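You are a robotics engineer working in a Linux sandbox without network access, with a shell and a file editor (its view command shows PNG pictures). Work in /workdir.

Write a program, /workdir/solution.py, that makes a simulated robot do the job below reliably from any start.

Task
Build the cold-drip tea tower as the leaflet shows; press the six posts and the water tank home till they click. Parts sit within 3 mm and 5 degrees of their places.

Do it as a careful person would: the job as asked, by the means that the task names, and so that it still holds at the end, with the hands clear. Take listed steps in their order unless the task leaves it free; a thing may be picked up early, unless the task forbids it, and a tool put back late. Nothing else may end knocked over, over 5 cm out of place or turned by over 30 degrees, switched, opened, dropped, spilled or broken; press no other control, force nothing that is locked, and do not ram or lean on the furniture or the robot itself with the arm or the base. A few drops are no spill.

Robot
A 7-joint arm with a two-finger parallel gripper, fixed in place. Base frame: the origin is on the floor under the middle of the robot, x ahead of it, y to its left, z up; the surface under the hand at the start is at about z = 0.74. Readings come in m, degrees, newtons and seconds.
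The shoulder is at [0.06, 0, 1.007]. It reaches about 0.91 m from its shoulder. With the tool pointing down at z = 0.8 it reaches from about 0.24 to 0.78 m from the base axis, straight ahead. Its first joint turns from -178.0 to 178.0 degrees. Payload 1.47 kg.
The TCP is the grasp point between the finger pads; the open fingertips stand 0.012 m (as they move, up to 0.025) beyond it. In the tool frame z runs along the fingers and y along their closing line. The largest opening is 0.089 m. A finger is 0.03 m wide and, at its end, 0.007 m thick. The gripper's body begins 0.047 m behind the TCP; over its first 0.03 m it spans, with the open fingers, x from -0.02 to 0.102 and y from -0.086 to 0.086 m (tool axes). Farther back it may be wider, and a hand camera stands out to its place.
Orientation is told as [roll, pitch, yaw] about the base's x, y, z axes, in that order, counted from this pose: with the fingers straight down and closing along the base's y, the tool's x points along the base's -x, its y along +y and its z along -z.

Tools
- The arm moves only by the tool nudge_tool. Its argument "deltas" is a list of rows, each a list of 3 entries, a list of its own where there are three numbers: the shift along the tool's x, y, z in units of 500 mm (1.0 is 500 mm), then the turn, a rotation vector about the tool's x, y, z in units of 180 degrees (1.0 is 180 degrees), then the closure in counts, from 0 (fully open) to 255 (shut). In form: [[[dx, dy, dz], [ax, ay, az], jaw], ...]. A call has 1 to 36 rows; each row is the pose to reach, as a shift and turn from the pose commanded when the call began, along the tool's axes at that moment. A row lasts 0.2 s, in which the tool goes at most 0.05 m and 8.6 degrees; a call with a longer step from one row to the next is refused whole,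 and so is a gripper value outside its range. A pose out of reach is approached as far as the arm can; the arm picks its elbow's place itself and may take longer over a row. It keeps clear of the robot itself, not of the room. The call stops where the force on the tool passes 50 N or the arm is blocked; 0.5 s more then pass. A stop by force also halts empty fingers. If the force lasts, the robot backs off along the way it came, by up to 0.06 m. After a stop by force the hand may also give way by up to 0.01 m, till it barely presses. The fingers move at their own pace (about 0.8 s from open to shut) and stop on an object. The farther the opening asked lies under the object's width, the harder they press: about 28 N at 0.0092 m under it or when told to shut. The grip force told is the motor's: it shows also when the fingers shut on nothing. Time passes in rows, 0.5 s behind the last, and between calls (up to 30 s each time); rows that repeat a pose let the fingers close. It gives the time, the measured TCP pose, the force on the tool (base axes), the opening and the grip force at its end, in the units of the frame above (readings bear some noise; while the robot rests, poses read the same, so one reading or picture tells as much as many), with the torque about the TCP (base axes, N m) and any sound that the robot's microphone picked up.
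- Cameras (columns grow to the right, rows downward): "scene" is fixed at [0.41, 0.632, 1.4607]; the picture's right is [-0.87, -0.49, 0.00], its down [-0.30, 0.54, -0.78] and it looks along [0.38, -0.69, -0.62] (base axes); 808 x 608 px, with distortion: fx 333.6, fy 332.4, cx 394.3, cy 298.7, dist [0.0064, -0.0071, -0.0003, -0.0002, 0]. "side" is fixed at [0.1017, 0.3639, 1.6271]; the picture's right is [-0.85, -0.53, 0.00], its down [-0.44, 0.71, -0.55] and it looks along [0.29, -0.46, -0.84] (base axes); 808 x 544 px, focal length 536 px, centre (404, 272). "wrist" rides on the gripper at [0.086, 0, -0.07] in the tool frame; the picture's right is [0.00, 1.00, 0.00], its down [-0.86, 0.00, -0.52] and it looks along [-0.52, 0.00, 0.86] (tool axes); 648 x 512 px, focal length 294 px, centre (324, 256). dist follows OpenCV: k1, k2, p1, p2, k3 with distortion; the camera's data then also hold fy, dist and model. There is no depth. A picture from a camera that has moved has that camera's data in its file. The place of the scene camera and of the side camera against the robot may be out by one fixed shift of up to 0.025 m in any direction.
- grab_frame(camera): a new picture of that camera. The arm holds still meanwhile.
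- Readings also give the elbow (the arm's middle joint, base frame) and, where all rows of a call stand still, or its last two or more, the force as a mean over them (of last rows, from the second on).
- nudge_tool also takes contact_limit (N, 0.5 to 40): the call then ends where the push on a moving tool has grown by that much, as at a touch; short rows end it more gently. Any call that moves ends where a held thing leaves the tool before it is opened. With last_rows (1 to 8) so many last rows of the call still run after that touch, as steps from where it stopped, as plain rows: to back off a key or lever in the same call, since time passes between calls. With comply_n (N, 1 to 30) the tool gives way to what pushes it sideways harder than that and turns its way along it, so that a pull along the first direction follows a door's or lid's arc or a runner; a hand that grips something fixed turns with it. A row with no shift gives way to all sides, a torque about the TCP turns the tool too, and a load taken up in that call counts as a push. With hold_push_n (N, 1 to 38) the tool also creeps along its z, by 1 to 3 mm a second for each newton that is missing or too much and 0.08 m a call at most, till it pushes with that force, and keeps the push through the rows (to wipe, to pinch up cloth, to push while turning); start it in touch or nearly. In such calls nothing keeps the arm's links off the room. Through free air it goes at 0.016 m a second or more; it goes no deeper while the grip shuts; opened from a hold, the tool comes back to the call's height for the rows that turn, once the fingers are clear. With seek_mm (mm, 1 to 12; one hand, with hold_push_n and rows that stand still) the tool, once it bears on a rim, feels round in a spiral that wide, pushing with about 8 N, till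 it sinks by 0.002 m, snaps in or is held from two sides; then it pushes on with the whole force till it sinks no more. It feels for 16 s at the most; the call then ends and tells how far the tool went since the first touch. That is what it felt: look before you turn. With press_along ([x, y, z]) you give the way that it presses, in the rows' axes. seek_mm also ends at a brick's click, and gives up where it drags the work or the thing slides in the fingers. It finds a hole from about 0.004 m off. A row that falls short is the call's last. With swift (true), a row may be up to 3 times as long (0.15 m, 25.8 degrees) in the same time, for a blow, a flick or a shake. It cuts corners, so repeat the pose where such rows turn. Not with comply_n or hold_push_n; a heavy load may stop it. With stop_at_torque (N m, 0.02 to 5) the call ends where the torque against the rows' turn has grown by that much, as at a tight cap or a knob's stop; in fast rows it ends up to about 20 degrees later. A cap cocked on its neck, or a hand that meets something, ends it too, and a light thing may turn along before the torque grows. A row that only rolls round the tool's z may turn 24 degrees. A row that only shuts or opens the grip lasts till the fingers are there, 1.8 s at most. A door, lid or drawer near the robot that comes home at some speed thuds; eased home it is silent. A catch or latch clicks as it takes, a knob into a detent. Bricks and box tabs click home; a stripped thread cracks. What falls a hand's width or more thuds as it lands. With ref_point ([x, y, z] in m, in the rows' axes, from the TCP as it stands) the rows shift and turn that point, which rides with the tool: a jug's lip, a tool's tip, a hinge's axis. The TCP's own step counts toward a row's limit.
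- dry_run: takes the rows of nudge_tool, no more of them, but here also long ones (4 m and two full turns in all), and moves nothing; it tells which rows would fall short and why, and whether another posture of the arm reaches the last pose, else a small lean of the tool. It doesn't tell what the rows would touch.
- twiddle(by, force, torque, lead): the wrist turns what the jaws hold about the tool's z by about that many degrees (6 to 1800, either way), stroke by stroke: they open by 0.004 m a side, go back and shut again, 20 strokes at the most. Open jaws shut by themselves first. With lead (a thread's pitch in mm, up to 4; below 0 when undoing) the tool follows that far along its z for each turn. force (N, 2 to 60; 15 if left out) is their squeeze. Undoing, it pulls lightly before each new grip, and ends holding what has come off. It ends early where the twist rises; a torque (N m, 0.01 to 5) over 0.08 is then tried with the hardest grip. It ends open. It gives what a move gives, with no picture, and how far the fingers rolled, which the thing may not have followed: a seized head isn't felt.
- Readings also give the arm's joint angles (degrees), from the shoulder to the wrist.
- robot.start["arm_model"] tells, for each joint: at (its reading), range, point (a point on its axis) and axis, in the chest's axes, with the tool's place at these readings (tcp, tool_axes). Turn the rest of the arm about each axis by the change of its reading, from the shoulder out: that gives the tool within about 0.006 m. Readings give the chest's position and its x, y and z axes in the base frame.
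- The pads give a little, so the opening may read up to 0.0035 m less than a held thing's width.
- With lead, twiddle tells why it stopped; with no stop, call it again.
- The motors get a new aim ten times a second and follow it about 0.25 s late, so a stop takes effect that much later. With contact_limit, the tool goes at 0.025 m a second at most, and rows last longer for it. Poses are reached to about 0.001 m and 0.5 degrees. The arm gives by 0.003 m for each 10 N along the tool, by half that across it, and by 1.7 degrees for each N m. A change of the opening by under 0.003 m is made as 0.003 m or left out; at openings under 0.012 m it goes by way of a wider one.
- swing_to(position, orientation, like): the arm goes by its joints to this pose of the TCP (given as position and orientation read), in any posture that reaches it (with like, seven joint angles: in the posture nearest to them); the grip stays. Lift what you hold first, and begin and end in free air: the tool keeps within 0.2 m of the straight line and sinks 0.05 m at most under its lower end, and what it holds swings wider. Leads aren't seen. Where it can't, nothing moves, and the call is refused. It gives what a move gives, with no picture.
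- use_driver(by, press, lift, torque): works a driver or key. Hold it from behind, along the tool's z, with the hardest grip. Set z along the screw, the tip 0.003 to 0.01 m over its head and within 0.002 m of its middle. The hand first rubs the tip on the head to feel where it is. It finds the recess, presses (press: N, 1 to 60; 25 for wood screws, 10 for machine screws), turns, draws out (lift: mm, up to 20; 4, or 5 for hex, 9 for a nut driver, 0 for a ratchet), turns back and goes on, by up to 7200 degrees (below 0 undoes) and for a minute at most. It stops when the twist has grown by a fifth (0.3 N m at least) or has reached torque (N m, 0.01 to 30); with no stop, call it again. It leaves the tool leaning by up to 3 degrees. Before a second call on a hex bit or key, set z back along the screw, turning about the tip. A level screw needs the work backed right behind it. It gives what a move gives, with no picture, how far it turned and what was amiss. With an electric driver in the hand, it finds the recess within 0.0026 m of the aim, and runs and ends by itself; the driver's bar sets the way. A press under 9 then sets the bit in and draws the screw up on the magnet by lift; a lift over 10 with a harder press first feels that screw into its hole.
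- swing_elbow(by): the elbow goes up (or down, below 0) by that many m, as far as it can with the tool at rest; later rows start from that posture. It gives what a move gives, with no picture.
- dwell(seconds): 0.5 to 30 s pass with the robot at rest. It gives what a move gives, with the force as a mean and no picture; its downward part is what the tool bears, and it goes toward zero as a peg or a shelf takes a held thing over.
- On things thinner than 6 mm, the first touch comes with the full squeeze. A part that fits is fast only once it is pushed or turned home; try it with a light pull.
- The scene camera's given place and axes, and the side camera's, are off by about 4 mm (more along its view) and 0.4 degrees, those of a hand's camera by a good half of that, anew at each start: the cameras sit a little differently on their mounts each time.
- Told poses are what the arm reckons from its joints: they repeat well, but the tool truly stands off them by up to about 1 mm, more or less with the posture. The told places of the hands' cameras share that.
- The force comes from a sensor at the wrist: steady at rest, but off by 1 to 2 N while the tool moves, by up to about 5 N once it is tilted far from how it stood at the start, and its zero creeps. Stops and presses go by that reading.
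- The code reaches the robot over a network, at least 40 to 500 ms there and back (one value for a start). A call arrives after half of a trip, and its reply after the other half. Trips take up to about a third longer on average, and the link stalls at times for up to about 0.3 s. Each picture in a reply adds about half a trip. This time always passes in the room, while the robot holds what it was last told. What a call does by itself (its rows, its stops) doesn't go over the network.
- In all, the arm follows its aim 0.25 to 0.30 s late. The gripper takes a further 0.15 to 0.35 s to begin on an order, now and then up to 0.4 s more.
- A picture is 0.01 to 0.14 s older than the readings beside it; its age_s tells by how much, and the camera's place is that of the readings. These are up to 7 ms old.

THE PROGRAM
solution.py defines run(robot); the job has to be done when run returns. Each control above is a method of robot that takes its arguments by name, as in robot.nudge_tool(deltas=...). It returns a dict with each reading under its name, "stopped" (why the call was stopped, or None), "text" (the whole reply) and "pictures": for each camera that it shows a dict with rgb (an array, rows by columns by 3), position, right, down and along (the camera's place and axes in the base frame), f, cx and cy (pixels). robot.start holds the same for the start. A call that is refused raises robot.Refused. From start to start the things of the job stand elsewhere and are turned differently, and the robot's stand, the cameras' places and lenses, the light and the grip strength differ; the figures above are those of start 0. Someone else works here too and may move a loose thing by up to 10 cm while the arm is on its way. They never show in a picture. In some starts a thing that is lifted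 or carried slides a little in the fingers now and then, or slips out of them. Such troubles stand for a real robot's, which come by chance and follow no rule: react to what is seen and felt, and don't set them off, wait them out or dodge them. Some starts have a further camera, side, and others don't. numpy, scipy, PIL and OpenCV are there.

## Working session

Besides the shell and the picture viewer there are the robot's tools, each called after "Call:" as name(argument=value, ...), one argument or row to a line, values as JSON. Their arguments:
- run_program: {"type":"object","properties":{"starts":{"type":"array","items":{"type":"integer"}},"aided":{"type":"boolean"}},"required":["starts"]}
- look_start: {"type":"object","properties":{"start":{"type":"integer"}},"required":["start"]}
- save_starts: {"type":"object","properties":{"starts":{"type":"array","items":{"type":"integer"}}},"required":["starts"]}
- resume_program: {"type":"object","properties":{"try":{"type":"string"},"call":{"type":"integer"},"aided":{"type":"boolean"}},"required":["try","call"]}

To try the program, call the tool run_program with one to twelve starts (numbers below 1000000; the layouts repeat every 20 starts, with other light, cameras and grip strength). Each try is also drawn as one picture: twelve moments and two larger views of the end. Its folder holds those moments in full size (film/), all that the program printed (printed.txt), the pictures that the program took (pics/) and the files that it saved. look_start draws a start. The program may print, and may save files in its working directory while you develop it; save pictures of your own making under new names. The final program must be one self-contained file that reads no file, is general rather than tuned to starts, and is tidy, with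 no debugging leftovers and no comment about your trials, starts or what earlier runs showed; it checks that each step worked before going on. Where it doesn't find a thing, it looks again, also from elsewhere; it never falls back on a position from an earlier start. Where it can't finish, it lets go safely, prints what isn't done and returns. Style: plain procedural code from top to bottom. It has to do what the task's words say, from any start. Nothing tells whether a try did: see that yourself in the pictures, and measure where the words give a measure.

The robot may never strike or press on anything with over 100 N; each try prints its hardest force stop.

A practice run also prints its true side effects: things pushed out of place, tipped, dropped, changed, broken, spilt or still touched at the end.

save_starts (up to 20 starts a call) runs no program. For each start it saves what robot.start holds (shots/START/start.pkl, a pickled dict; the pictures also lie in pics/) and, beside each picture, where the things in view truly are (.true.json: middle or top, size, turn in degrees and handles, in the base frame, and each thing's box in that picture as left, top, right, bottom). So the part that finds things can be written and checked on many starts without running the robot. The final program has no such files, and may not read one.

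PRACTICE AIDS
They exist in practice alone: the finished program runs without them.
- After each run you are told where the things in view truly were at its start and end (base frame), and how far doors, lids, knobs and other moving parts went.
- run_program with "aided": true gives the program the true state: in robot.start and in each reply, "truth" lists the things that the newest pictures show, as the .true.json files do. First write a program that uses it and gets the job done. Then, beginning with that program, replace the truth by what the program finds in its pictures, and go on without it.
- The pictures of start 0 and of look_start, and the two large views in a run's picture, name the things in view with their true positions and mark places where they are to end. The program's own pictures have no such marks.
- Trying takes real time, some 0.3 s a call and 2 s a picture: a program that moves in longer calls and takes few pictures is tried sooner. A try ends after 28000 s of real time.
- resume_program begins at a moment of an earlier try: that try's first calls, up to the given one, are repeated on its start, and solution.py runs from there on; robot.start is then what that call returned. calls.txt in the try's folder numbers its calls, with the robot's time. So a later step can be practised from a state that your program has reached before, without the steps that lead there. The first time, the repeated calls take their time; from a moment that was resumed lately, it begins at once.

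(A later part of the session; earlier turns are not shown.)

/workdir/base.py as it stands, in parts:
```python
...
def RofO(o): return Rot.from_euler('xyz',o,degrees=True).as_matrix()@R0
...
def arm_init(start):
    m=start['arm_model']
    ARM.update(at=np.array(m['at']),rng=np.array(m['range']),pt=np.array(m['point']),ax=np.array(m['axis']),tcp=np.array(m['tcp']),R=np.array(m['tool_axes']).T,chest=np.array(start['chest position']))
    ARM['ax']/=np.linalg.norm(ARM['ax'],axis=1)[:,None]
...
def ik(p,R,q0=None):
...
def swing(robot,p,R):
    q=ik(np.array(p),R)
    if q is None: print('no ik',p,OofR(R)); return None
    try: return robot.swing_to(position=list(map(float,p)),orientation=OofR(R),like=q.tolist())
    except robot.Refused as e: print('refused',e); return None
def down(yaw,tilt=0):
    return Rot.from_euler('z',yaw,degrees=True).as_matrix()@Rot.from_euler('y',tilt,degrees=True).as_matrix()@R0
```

View /workdir/v/a.png

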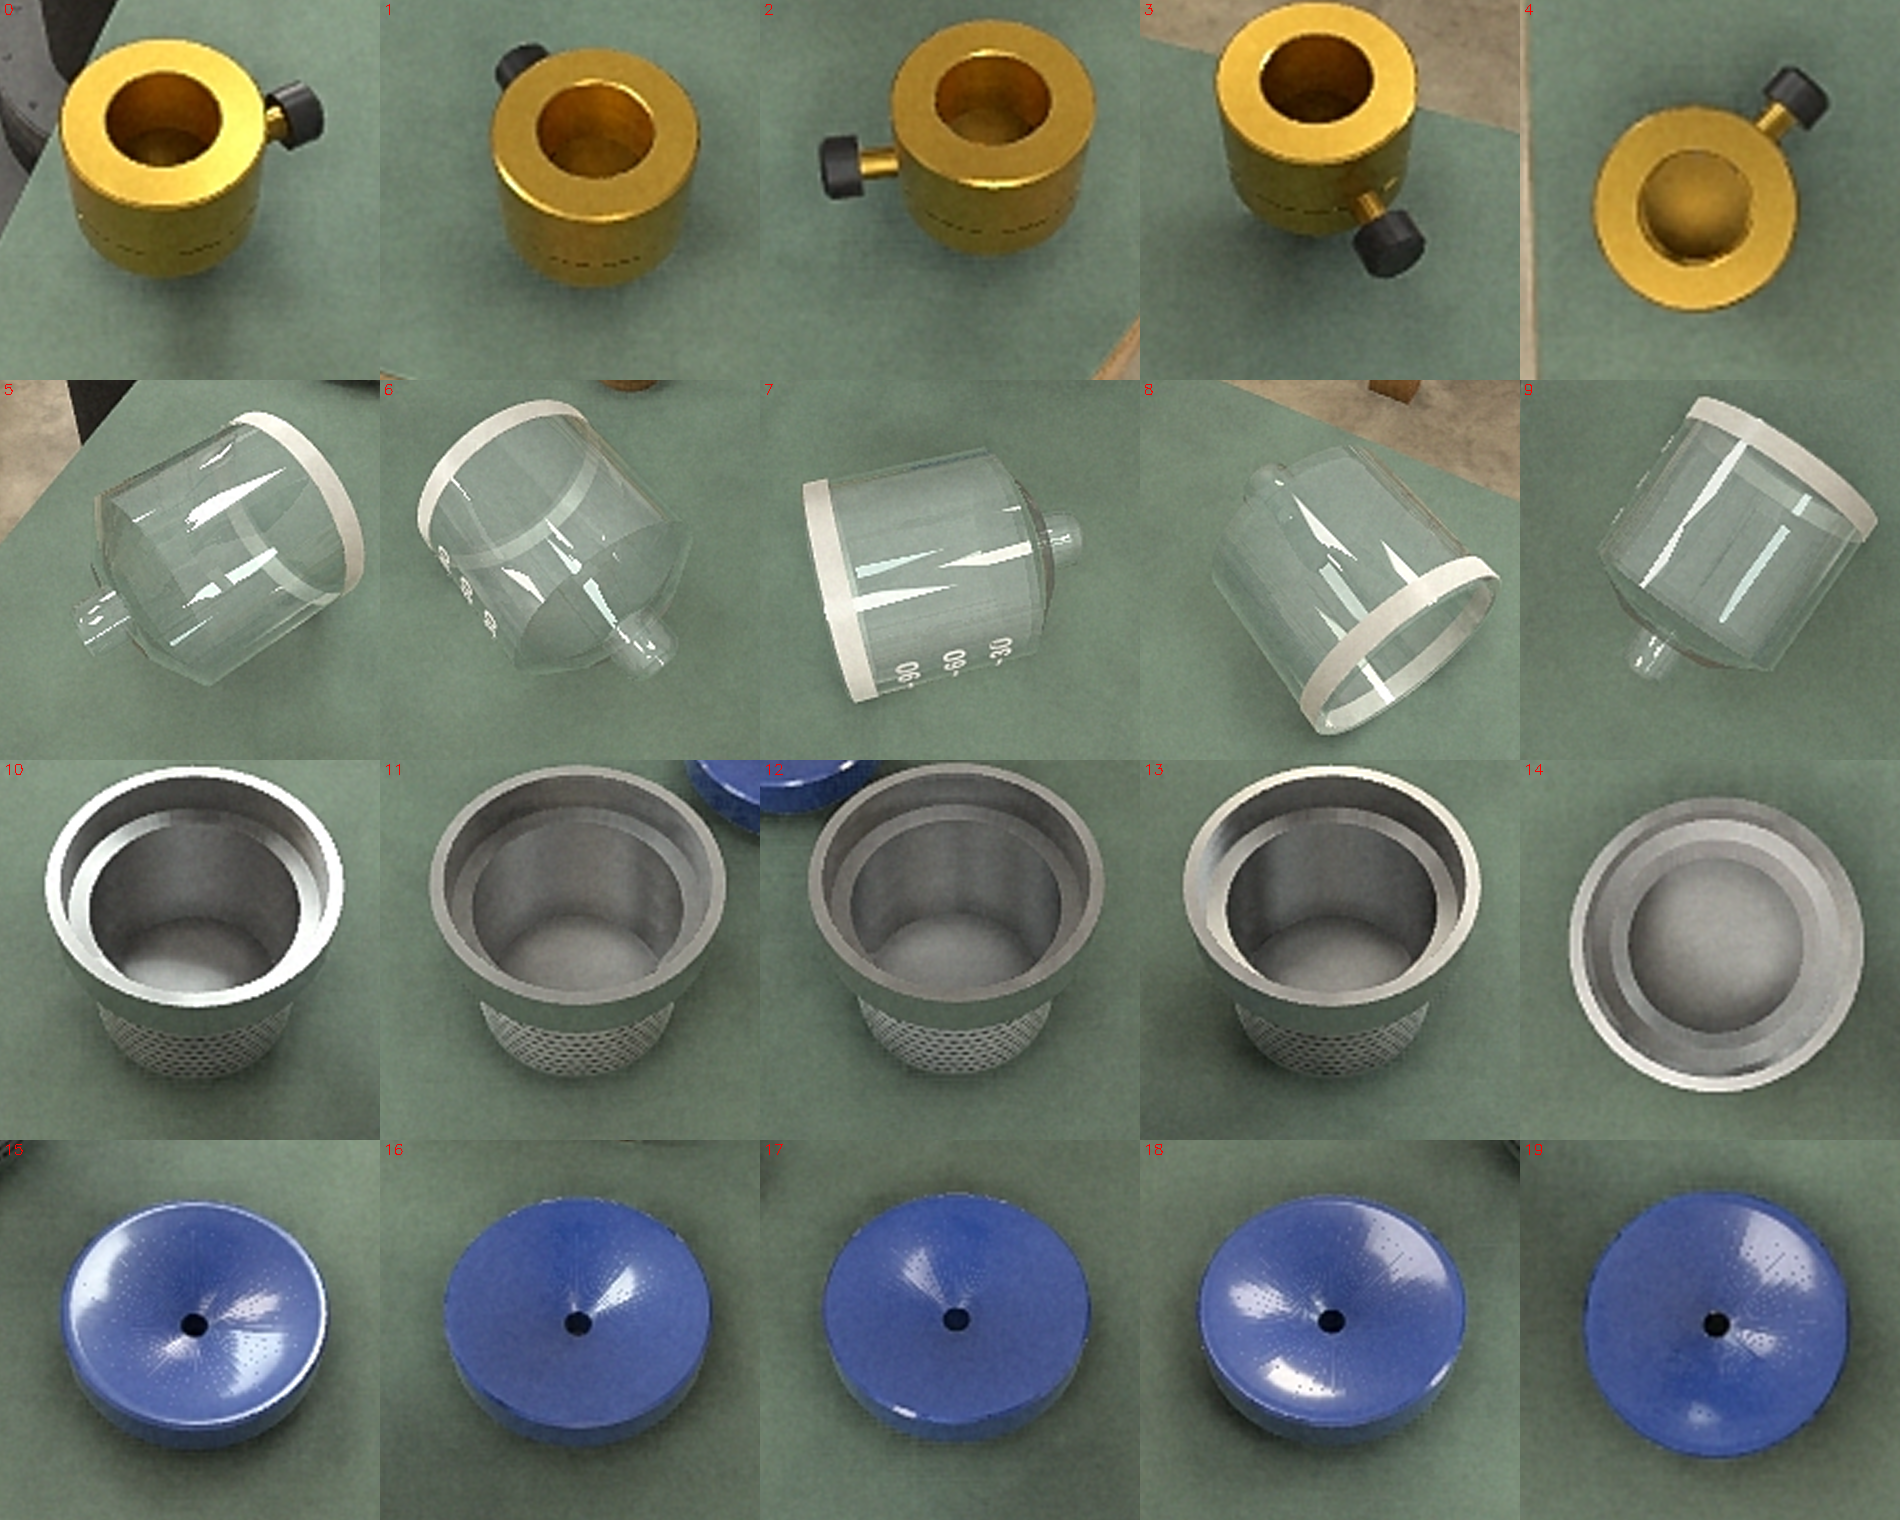

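View /workdir/v/b.png

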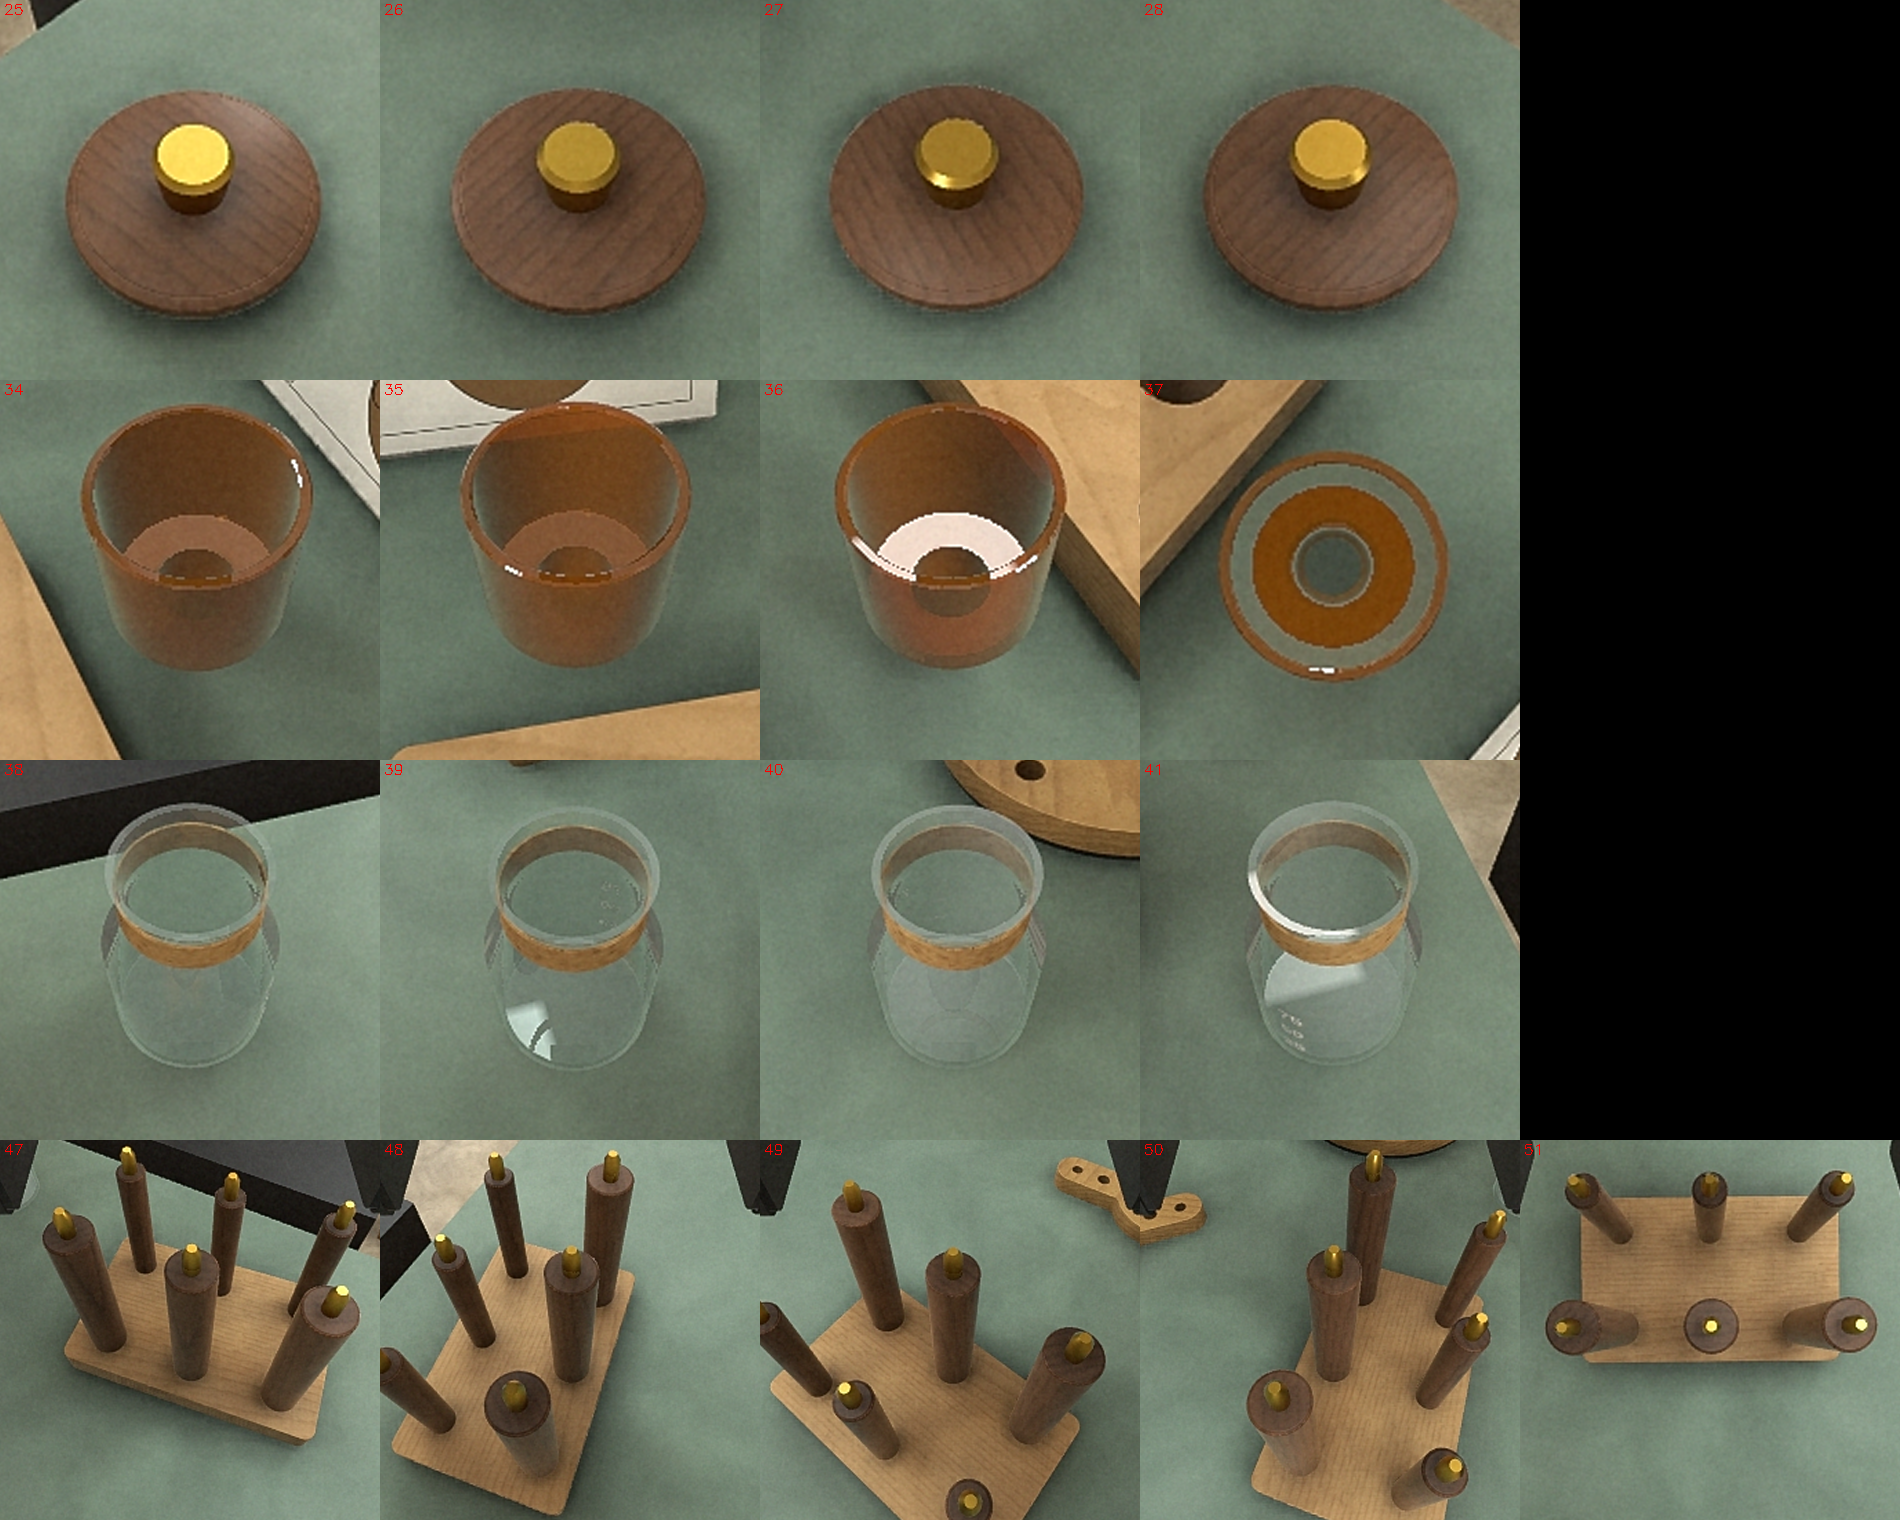

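View /workdir/v/c.png

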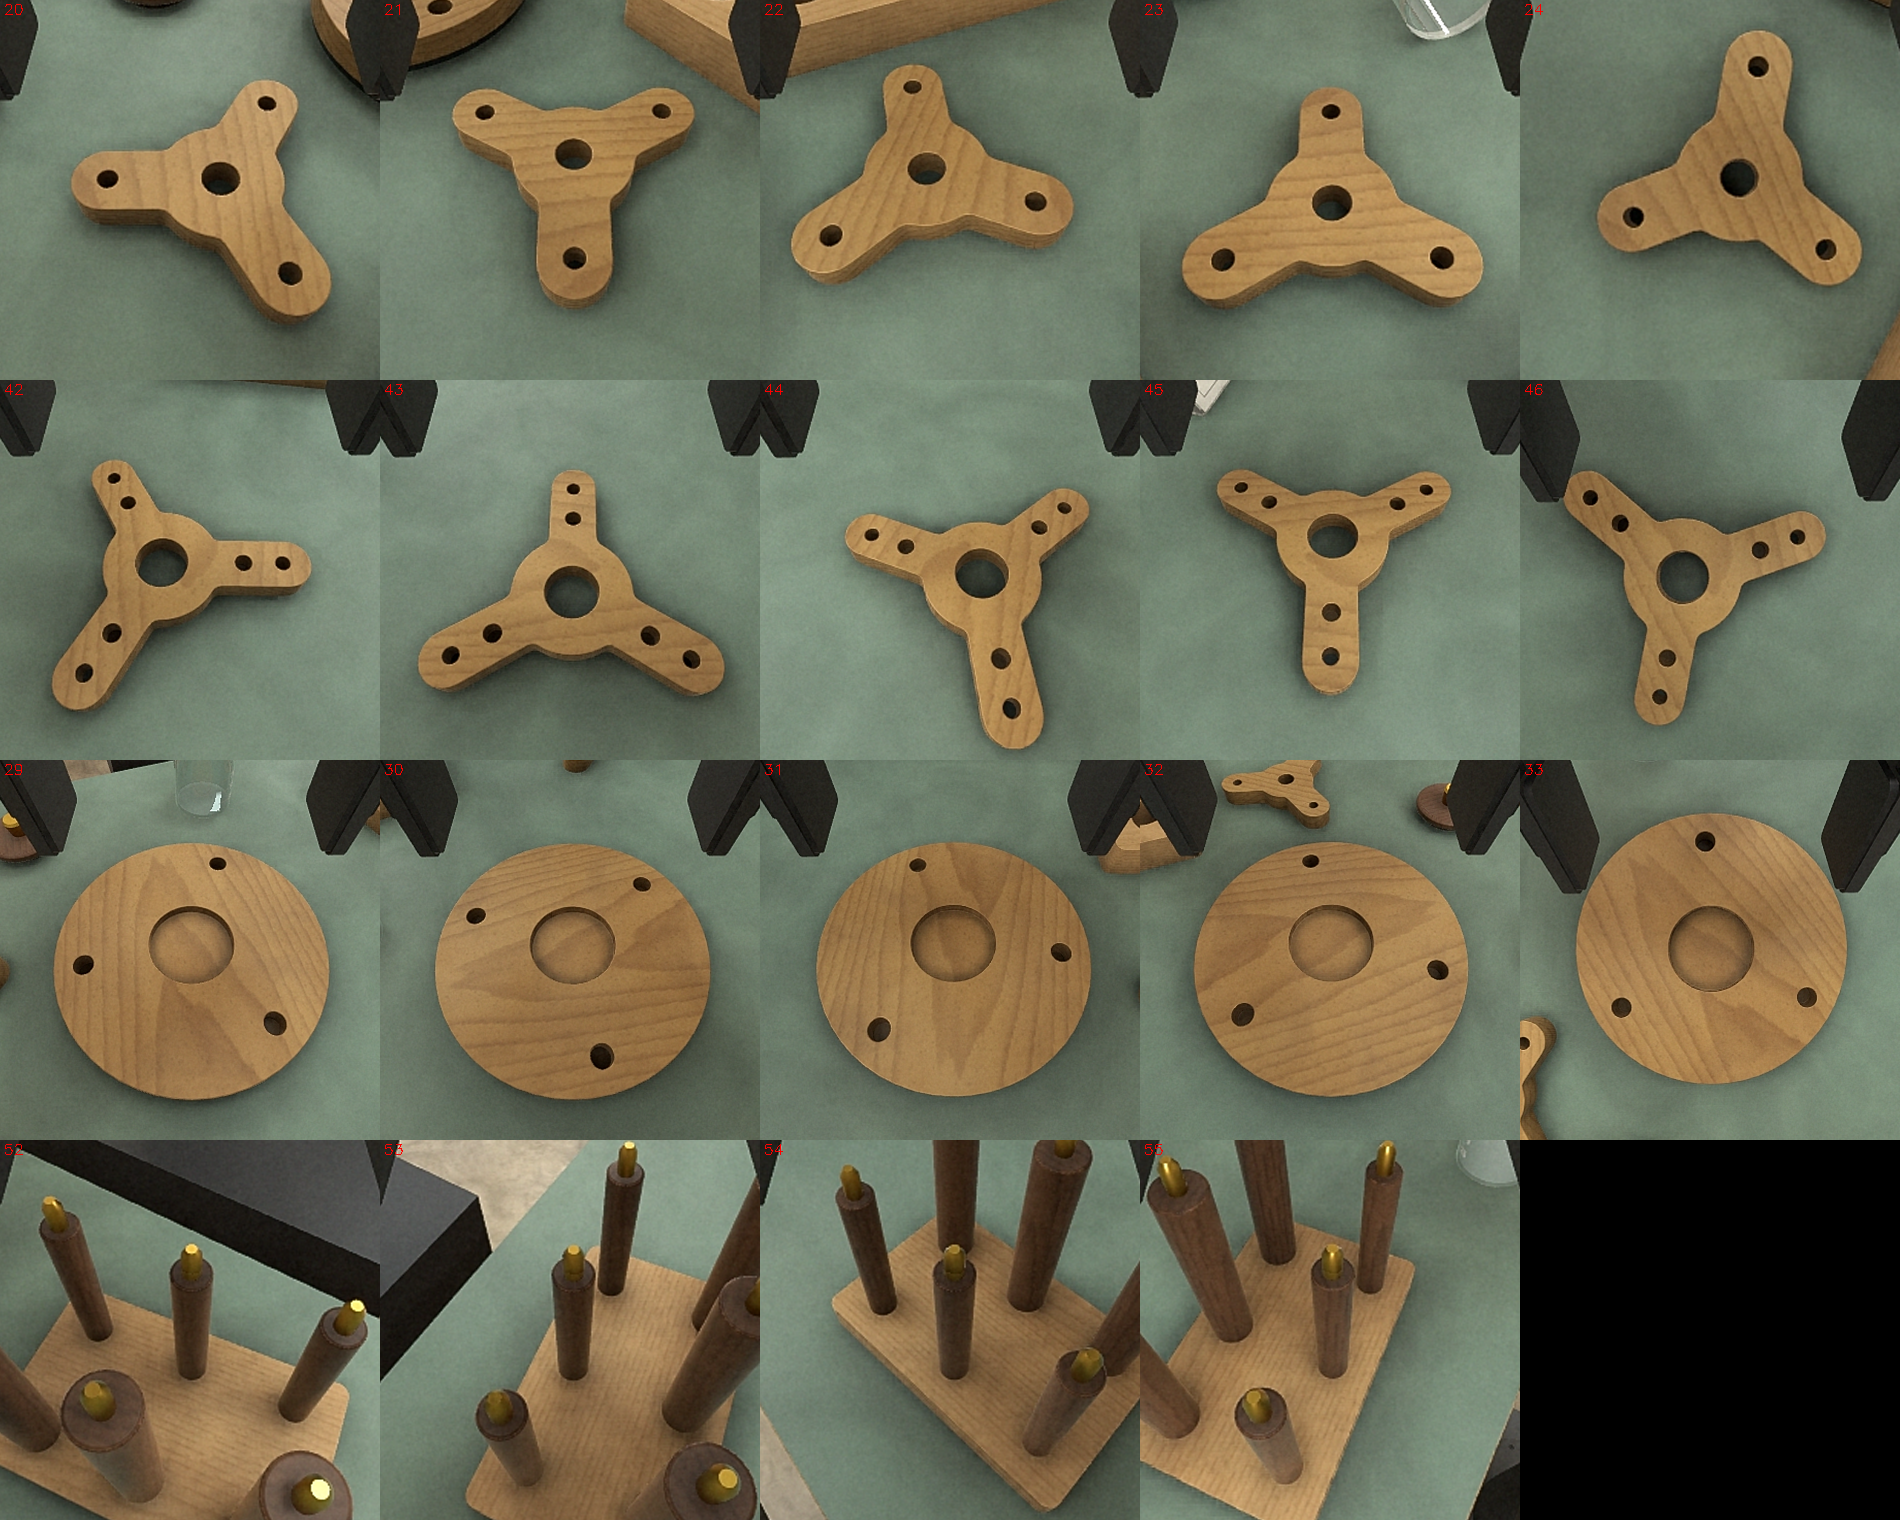

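```bash
cd /workdir; cat > meas.py <<'E'
import pickle,numpy as np,cv2,json
from scipy.spatial.transform import Rotation as Rot
from scipy.optimize import least_squares
def mkview(c):
    img=cv2.GaussianBlur(c['rgb'].astype(np.float32),(0,0),0.7)
    C=np.array([c['right'],c['down'],c['along']],float)
    u,_,vt=np.linalg.svd(C); C=u@vt
    return dict(img=img,rgb=c['rgb'],C=C,pos=np.array(c['position'],float),f=c['f'],cx=c['cx']-.5,cy=c['cy']-.5)
def pj(v,P,cal):
    q=((P-v['pos'])@v['C'].T-cal[:3])@Rot.from_rotvec(cal[3:]).as_matrix()
    return np.stack([v['cx']+v['f']*q[...,0]/q[...,2],v['cy']+v['f']*q[...,1]/q[...,2]],-1)
def edges(v,uv,n,reach):
    s=np.arange(-reach-1,reach+1.01,.5)
    xy=(uv[:,None]+n[:,None]*s[None,:,None]).astype(np.float32)
    I=cv2.remap(v['img'],xy[...,0],xy[...,1],cv2.INTER_CUBIC,borderMode=cv2.BORDER_REPLICATE)
    g=np.linalg.norm(I[:,2:]-I[:,:-2],axis=2); s=s[1:-1]
    k=np.argmax(g[:,1:-1],1)+1; i=np.arange(len(k))
    a,b,c=g[i,k-1],g[i,k],g[i,k+1]
    ok=(b>=a)&(b>=c)&(b>4)
    d=s[k]+.25*(a-c)/np.minimum(a-2*b+c,-1e-6)
    return np.where(ok,d,0),ok
def circ(c,n=48):
    a=np.arange(n)*2*np.pi/n
    return np.stack([c[0]+c[3]*np.cos(a),c[1]+c[3]*np.sin(a),c[2]+0*a],1)
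def fit(views,circles,cal,freecal=True,reaches=(6,4,3,2,1.5,1.5),sel=None):
    """circles: list of (viewidx list,[x,y,z,r])"""
    X=np.array([c[1] for c in circles],float); cal=cal.copy()
    for reach in reaches:
        obs=[]
        for j,(vi,_) in enumerate(circles):
            for i in vi:
                v=views[i]; uv=pj(v,circ(X[j]),cal); t=np.roll(uv,-1,0)-np.roll(uv,1,0)
                n=np.stack([t[:,1],-t[:,0]],1); n/=np.linalg.norm(n,axis=1)[:,None]
                d,ok=edges(v,uv,n,reach)
                if sel and sel[j]:
                    to=v['pos'][:2]-X[j][:2]; to/=np.linalg.norm(to); rad=(circ(X[j])[:,:2]-X[j][:2])/X[j][3]
                    ok&=(rad@to*sel[j]>-.1)
                obs.append((j,v,uv+n*d[:,None],n,ok))
        def res(p):
            c=p[:6] if freecal else cal; Y=p[6:].reshape(-1,4)
            return np.concatenate([((pj(v,circ(Y[j]),c)-e)*n).sum(1)[ok] for j,v,e,n,ok in obs]+[(p[:6]-cal)*[1,1,1,1,1,1]])
        r=least_squares(res,np.r_[cal,X.ravel()],loss='cauchy',f_scale=.4,x_scale=1e-3,max_nfev=15)
        X=r.x[6:].reshape(-1,4)
        if freecal: cal=r.x[:6]
    return X,cal,np.median(abs(r.fun))
def overlay(v,polys,cal,centre,half,S=600):
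    uv=pj(v,np.array(centre),cal); h=half*v['f']/((np.array(centre)-v['pos'])@v['C'][2]); k=S/2/h
    M=np.array([[-k,0,S/2+uv[0]*k],[0,-k,S/2+uv[1]*k]])
    im=cv2.warpAffine(v['rgb'][...,::-1],M,(S,S),flags=cv2.INTER_CUBIC)
    for P in polys:
        q=pj(v,P,cal)@M[:,:2].T+M[:,2]
        for p in q: cv2.circle(im,(int(p[0]*16),int(p[1]*16)),20,(255,0,255),-1,cv2.LINE_AA,4)
    return im
E
cat > m1.py <<'E'
from meas import *
V=[mkview(c) for t,c in pickle.load(open('runs/004_start0/views.pkl','rb'))]
def ring(c,R,yaw,z,r): return [[c[0]+R*np.cos(np.radians(yaw+120*k)),c[1]+R*np.sin(np.radians(yaw+120*k)),z,r] for k in range(3)]
F=[29,30,31,32,33]
cal=np.zeros(6)
X,cal,e=fit(V,[(F,[.421,-.123,.762,.086]),(F,[.421,-.123,.762,.027])],cal)
print(X*1000,cal*1000,e)
# find holes by rectification
def rect(v,c,z,half,cal,S=600):
    g=np.linspace(-half,half,S); P=np.stack(np.broadcast_arrays(c[0]+g[None],c[1]-g[:,None],z),-1)
    uv=pj(v,P,cal).astype(np.float32)
    return cv2.remap(v['rgb'],uv[...,0],uv[...,1],cv2.INTER_CUBIC)
cs=[(F,X[0]),(F,X[1])]
ims=[]
for vi,c,z in ((F,[.421,-.123],.762),([42,43,44,45,46],[.541,.152],.755),([20,21,22,23,24],[.397,-.311],.755)):
    im=np.median([rect(V[i],c,z,.12,cal) for i in vi],0).astype(np.uint8); ims.append(im)
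    m=(im[...,0]<85).astype(np.uint8)&(im[...,1]<70).astype(np.uint8)
    n,l,st,ce=cv2.connectedComponentsWithStats(m)
    for k in range(1,n):
        w,h,a=st[k,2:]
        if a>150 and a>.6*w*h and abs(w-h)<6:
            p=[c[0]-.12+ce[k][0]*.24/599,c[1]+.12-ce[k][1]*.24/599,z,np.sqrt(a/np.pi)*.0004]; cs.append((vi,p))
cv2.imwrite('v/a.png',np.hstack(ims)[...,::-1])
X,cal,e=fit(V,cs,cal,reaches=(3,2,1.5,1.5))
np.set_printoptions(suppress=True,precision=2)
print(X*1000,cal*1000,e)
pickle.dump(cal,open('cal4.pkl','wb'))
E
time python3 m1.py
```

```text
[[ 421.38579067 -123.85063001  761.63755858   84.96429082]
 [ 421.35610285 -123.82138135  761.76859033   27.03314342]] [ 0.72272752 -0.92328535  4.34661675  6.30838251 -0.89027324  6.93005729] 0.13106850726216743
[[ 421.4  -123.83  761.45   85.79]
 [ 421.38 -123.82  761.36   27.34]
 [ 366.68  -83.41  761.54    6.36]
 [ 483.75  -96.68  761.51    6.35]
 [ 413.74 -191.39  761.62    6.33]
 [ 526.92  200.62  754.88    4.21]
 [ 532.99  179.53  754.69    4.81]
 [ 545.74  135.35  754.76   14.84]
 [ 590.35  124.31  754.79    4.8 ]
 [ 611.7   118.99  754.77    4.19]
 [ 513.85  102.26  754.9     4.78]
 [ 498.6    86.41  754.82    4.2 ]
 [ 391.69 -258.96  754.47    4.25]
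 [ 405.18 -302.95  754.49    7.84]
 [ 450.05 -313.29  754.47    4.24]
 [ 373.8  -336.68  754.54    4.24]] [ 1.1  -1.56  2.67  3.22 -2.93  9.68] 0.12490506911462541
real	0m5.130s
user	0m6.727s
sys	0m0.440s
```

View /workdir/v/a.png

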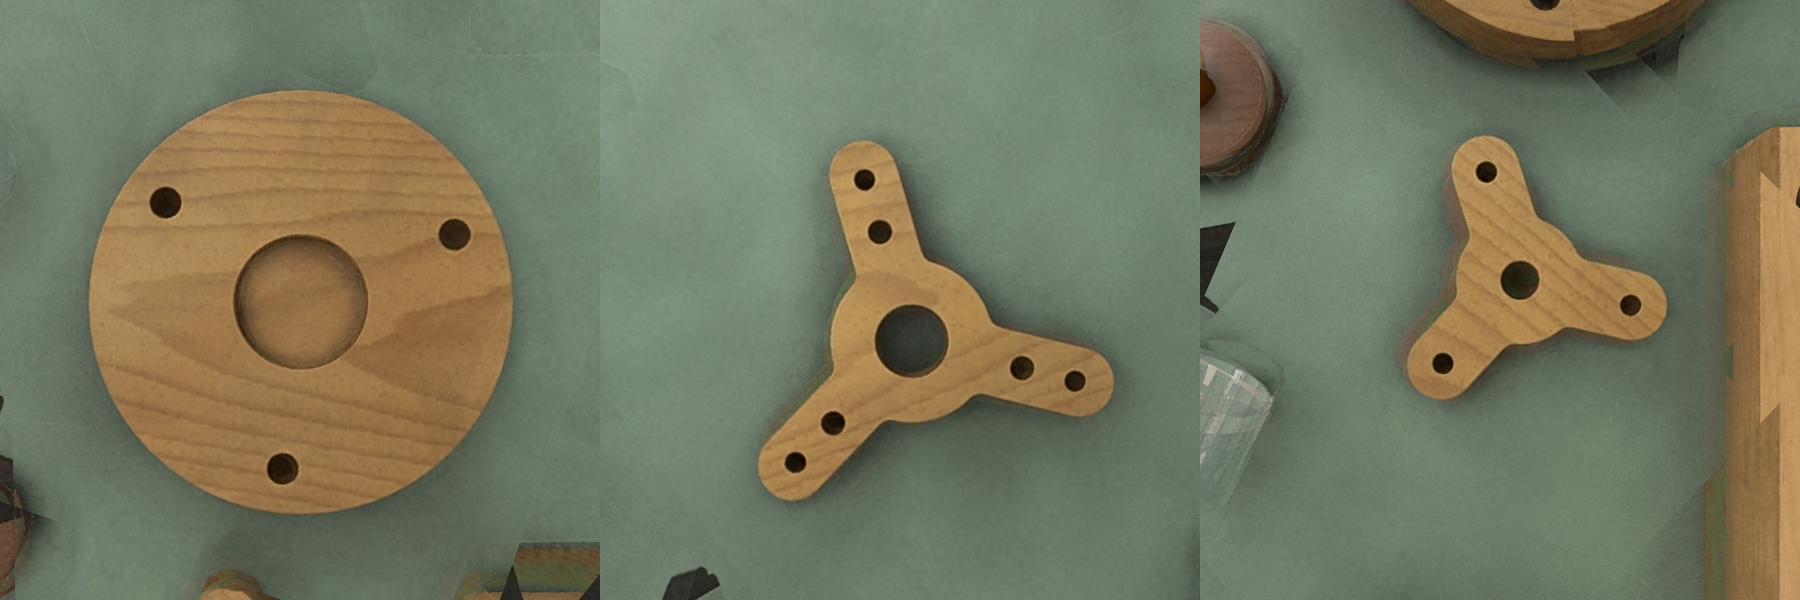

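```bash
cd /workdir; cat >> base.py <<'E'
S={}
def note(r):
    S['p']=np.array(r['position']); S['R']=RofO(r['orientation']); S['r']=r; S['q']=np.array(r['joint angles']); return r
def counts(w): return float(np.clip((0.089-w)/0.089*255,0,255))
def tip(w):
    s=(w/2-0.009035)/0.055
    return 0.012+0.055*np.sqrt(1-s*s)-0.04204
def line(robot,p,R=None,jaw=None,step=.03,turn=7,hold=0,**kw):
    R=S['R'] if R is None else R
    if jaw is not None: S['jaw']=jaw
    d=S['R'].T@(np.array(p)-S['p']); a=Rot.from_matrix(S['R'].T@R).as_rotvec(degrees=True)
    n=int(min(36-hold,max(1,np.ceil(np.linalg.norm(d)/step),np.ceil(np.linalg.norm(a)/turn))))
    rows=[[(d*k/n/.5).tolist(),(a*k/n/180).tolist(),int(S['jaw'])] for k in list(range(1,n+1))+[n]*hold]
    return note(robot.nudge_tool(deltas=rows,**kw))
def grip(robot,jaw):
    S['jaw']=jaw
    return note(robot.nudge_tool(deltas=[[[0,0,0],[0,0,0],int(jaw)]]*2))
def brief(r): return ' '.join(f"{k}={r.get(k)}" for k in ('clock','position','orientation','force','moment','opening','finger_force','stopped'))+' | '+' / '.join(l for l in r['text'].split('\n') if l.split(':')[0] not in ('clock','position','orientation','force','moment','opening','finger_force','joint angles','elbow','chest position','chest axes'))
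def go(robot,p,R):
    r=swing(robot,p,R)
    if r is not None: note(r)
    return r
E
cat base.py > solution.py; cat >> solution.py <<'E'
def run(robot):
    arm_init(robot.start); note(robot.start); S['jaw']=0
    T={}
    for t in robot.start['truth']:
        T.setdefault(t['name'],[]).append(t)
    sc=robot.start['pictures']['side']
    OUT=[]
    for j in (0,40,80,120,160,200,230,255):
        r=grip(robot,j); print(j,brief(r),r.keys())
        OUT.append(('jaw%d'%j,robot.grab_frame(camera='wrist')['pictures']['wrist'],r['position'],r['orientation'],r['opening']))
    for n,w,depth,dy in [('drip nozzle',.03,.012,0),('steel infuser',.054,.011,0),('drip dish',.054,.007,0),('tank lid',.018,.010,0),('amber brewing glass',.052,.025,0),('small carafe',.044,.018,0),('thick post',.021,.035,0),('thin post',.015,.035,0)]:
        t=T[n][0]; c=np.array(t['centre']); top=t['foot_top_z'][1]
        az=np.degrees(np.arctan2(c[1],c[0]-.06))
        yaw=az+180
        if n=='drip nozzle':
            yaw=t['yaw']+90; c[:2]+=.006*np.array([np.cos(np.radians(t['yaw']+90)),np.sin(np.radians(t['yaw']+90))])
            print('nozzle axis',c)
        R=down(yaw)
        grip(robot,counts(w+.022))
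        go(robot,[c[0],c[1],.99],R)
        z=top-depth+tip(w)
        r=line(robot,[c[0],c[1],z+.03],R); r=line(robot,[c[0],c[1],z],R,step=.01,contact_limit=8); print(n,brief(r))
        r=grip(robot,255); print(brief(r)); p0=S['p'].copy()
        line(robot,p0+[0,0,.03],step=.01); r=line(robot,[c[0],c[1],1.0]); print(brief(r))
        OUT.append((n+' hand',robot.grab_frame(camera='wrist')['pictures']['wrist'],r['position'],r['orientation'],r['opening']))
        zt=sc['down']; xt=sc['along']; Rs=np.stack([xt,np.cross(zt,xt),zt],1)
        u,_,vt=np.linalg.svd(Rs); Rs=u@vt
        pt=sc['position']+sc['along']*.22-zt*.05
        go(robot,[.35,0,1.2],down(180))
        r=go(robot,pt,Rs)
        if r:
            print(brief(r))
            OUT.append((n,robot.grab_frame(camera='side')['pictures']['side'],r['position'],r['orientation'],r['opening']))
        go(robot,[.35,0,1.2],down(180))
        go(robot,[c[0],c[1],1.0],R)
        line(robot,p0+[0,0,.03],R); r=line(robot,p0,R,step=.01,contact_limit=8); print('back',brief(r))
        grip(robot,counts(w+.022)); line(robot,[c[0],c[1],1.0])
    pickle.dump(OUT,open('views.pkl','wb'))
E
python3 - <<'E'
from base import *
s=pickle.load(open('shots/0/start.pkl','rb')); arm_init(s)
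sc=s['pictures']['side']
for nm,zt in (('down',sc['down']),('-down',-sc['down']),('right',sc['right']),('-right',-sc['right'])):
  for sg in (1,-1):
    xt=sg*sc['along']; Rs=np.stack([xt,np.cross(zt,xt),zt],1)
    u,_,vt=np.linalg.svd(Rs); Rs=u@vt
    pt=sc['position']+sc['along']*.22-zt*.05
    print(nm,sg,pt,ik(pt,Rs))
import meas
V=[meas.mkview(c) for t,c in pickle.load(open('runs/004_start0/views.pkl','rb'))]
cal=pickle.load(open('cal4.pkl','rb'))
np.set_printoptions(suppress=True,precision=2)
for sg in (1,-1):
  X,_,e=meas.fit(V,[([0,1,2,3,4],[.232-sg*.0043,-.515-sg*.0042,.782,.0085])],cal,False); print(X*1000,e)
E
```

```text
down 1 [0.187294 0.226089 1.47032 ] [ 15.05005146 -16.48411604  -8.39773418  67.42248179  72.70649366
 129.55244801 115.59585611]
down -1 [0.187294 0.226089 1.47032 ] [ 19.81205632 -16.75851877 -10.96938745  67.58642839  70.89761162
 128.27086786 -64.02876989]
-down 1 [0.143134 0.297199 1.4156  ] [ 101.25595378    5.12329119   -1.5844951   104.78976731 -128.22235637
  156.19325577 -118.27688489]
-down -1 [0.143134 0.297199 1.4156  ] [ 104.26730356    5.13542484   -4.73632076  104.768186   -127.7432638
  156.00776349   62.00439542]
right 1 [0.207689 0.288024 1.44296 ] None
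right -1 [0.207689 0.288024 1.44296 ] None
-right 1 [0.122739 0.235264 1.44296 ] [ 32.29015232 -77.951372    21.174893   127.92139496  -7.21455835
  41.20466672 173.        ]
-right -1 [0.122739 0.235264 1.44296 ] [ 31.40028497 -78.3206469   21.1962218  127.98219256  -5.76641873
  41.09355819  -8.04440935]
[[ 228.38 -519.1   781.7     8.35]] 0.13873657355666894
[[ 236.5  -511.46  779.55    8.92]] 0.660208585527696
```

Call:
run_program(
  starts=[0],
  aided=true,
)

```text
start 0: the program ran to its end; ended at 277 s after 152 calls; force stops 0; side effects: none; picture: runs/005_start0/film.png
truly, at the start (base frame, m): tower foot middle [0.421, -0.123, 0.751], turned 174.0 degrees; small carafe middle [0.271, -0.059, 0.779], turned 133.0 degrees; large oak shelf middle [0.541, 0.152, 0.747], turned 16.0 degrees; amber brewing glass middle [0.599, -0.298, 0.775], turned -60.0 degrees; steel infuser middle [0.354, -0.485, 0.763], turned 58.0 degrees; drip dish middle [0.442, -0.498, 0.748], turned 6.0 degrees; small oak shelf middle [0.397, -0.311, 0.747], turned 137.0 degrees; drip nozzle middle [0.232, -0.515, 0.761], turned 136.0 degrees; tank lid middle [0.271, -0.224, 0.753], turned 180.0 degrees; thick post middle [0.333, 0.197, 0.808], turned -82.0 degrees; thick post middle [0.34, 0.146, 0.808], turned -82.0 degrees; thick post middle [0.347, 0.094, 0.808], turned -82.0 degrees; thin post middle [0.277, 0.19, 0.8], turned -82.0 degrees; thin post middle [0.284, 0.138, 0.8], turned -82.0 degrees; thin post middle [0.292, 0.087, 0.8], turned -82.0 degrees; water tank middle [0.267, -0.371, 0.769], turned -26.0 degrees
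truly, at the end (base frame, m): tower foot middle [0.421, -0.123, 0.751], turned 174.0 degrees; small carafe middle [0.271, -0.06, 0.779], turned 137.0 degrees; large oak shelf middle [0.541, 0.152, 0.747], turned 16.0 degrees; amber brewing glass middle [0.6, -0.299, 0.775], turned -62.0 degrees; steel infuser middle [0.355, -0.485, 0.763], turned 58.0 degrees; drip dish middle [0.442, -0.498, 0.748], turned 6.0 degrees; small oak shelf middle [0.397, -0.311, 0.747], turned 137.0 degrees; drip nozzle middle [0.233, -0.514, 0.761], turned 136.0 degrees; tank lid middle [0.271, -0.224, 0.753], turned 180.0 degrees; thick post middle [0.332, 0.199, 0.808], turned -87.0 degrees; thick post middle [0.339, 0.146, 0.808], turned -82.0 degrees; thick post middle [0.347, 0.095, 0.808], turned -82.0 degrees; thin post middle [0.276, 0.19, 0.8], turned -82.0 degrees; thin post middle [0.284, 0.138, 0.8], turned -82.0 degrees; thin post middle [0.292, 0.087, 0.8], turned -82.0 degrees; water tank middle [0.267, -0.371, 0.769], turned -26.0 degrees
ntation=[0.2, 0.1, 164.2] force=[0.4, -0.6, -0.6] moment=[0.09, 0.03, 0.01] opening=0.0398 finger_force=26.5 stopped=None | joints allow a turn about the tool's z of: [60.0, -220.0]
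thick post clock=223.5 position=[0.3324, 0.1973, 0.859] orientation=[0.1, 0.1, -143.8] force=[-0.1, 0.0, 0.4] moment=[0.0, -0.01, 0.01] opening=0.0429 finger_force=0.1 stopped=None | joints allow a turn about the tool's z of: [200.0, -220.0]
clock=225.2 position=[0.3323, 0.1972, 0.8591] orientation=[0.1, 0.1, -143.8] force=[0.0, -0.1, 0.3] moment=[0.0, -0.02, 0.01] opening=0.0207 finger_force=27.3 stopped=None | mean force: [0.02, -0.18, 0.45] / joints allow a turn about the tool's z of: [200.0, -220.0]
clock=228.4 position=[0.3338, 0.1965, 0.9999] orientation=[0.0, -0.1, -143.8] force=[-0.3, 0.2, -0.4] moment=[-0.03, -0.05, 0.01] opening=0.0207 finger_force=27.7 stopped=None | joints allow a turn about the tool's z of: [190.0, -250.0]
clock=234.3 position=[0.1875, 0.2264, 1.47] orientation=[0.0, -57.0, 121.6] force=[-0.2, 0.4, -0.4] moment=[-0.02, -0.01, 0.01] opening=0.0203 finger_force=28.2 stopped=None | 
back clock=243.6 position=[0.3326, 0.1971, 0.8615] orientation=[-0.3, 0.1, -144.2] force=[-0.9, -0.6, 6.4] moment=[-0.03, 0.11, 0.01] opening=0.0203 finger_force=28.5 stopped=None | joints allow a turn about the tool's z of: [200.0, -220.0]
thin post clock=253.4 position=[0.2771, 0.1905, 0.8438] orientation=[-0.3, 0.3, -139.0] force=[0.2, -0.1, 0.5] moment=[0.03, 0.02, 0.01] opening=0.0374 finger_force=0.0 stopped=None | joints allow a turn about the tool's z of: [210.0, -220.0]
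clock=255.1 position=[0.277, 0.1905, 0.8439] orientation=[-0.3, 0.3, -139.0] force=[0.0, -0.1, 0.4] moment=[0.02, -0.01, 0.01] opening=0.0148 finger_force=28.4 stopped=None | mean force: [0.14, -0.03, 0.38] / joints allow a turn about the tool's z of: [210.0, -220.0]
clock=259.1 position=[0.2766, 0.1901, 1.0] orientation=[-0.3, 0.3, -139.0] force=[0.3, 0.0, 0.4] moment=[0.0, 0.03, 0.01] opening=0.0148 finger_force=28.4 stopped=None | joints allow a turn about the tool's z of: [190.0, -260.0]
clock=264.2 position=[0.1875, 0.2267, 1.4698] orientation=[0.2, -56.8, 121.5] force=[0.2, 0.2, 0.3] moment=[-0.06, -0.01, 0.04] opening=0.0148 finger_force=27.9 stopped=None | 
back clock=273.1 position=[0.2758, 0.1898, 0.844] orientation=[0.0, 0.0, -138.8] force=[0.8, 0.1, 0.0] moment=[0.02, -0.03, 0.02] opening=0.0148 finger_force=27.4 stopped=None | joints allow a turn about the tool's z of: [200.0, -220.0]
```

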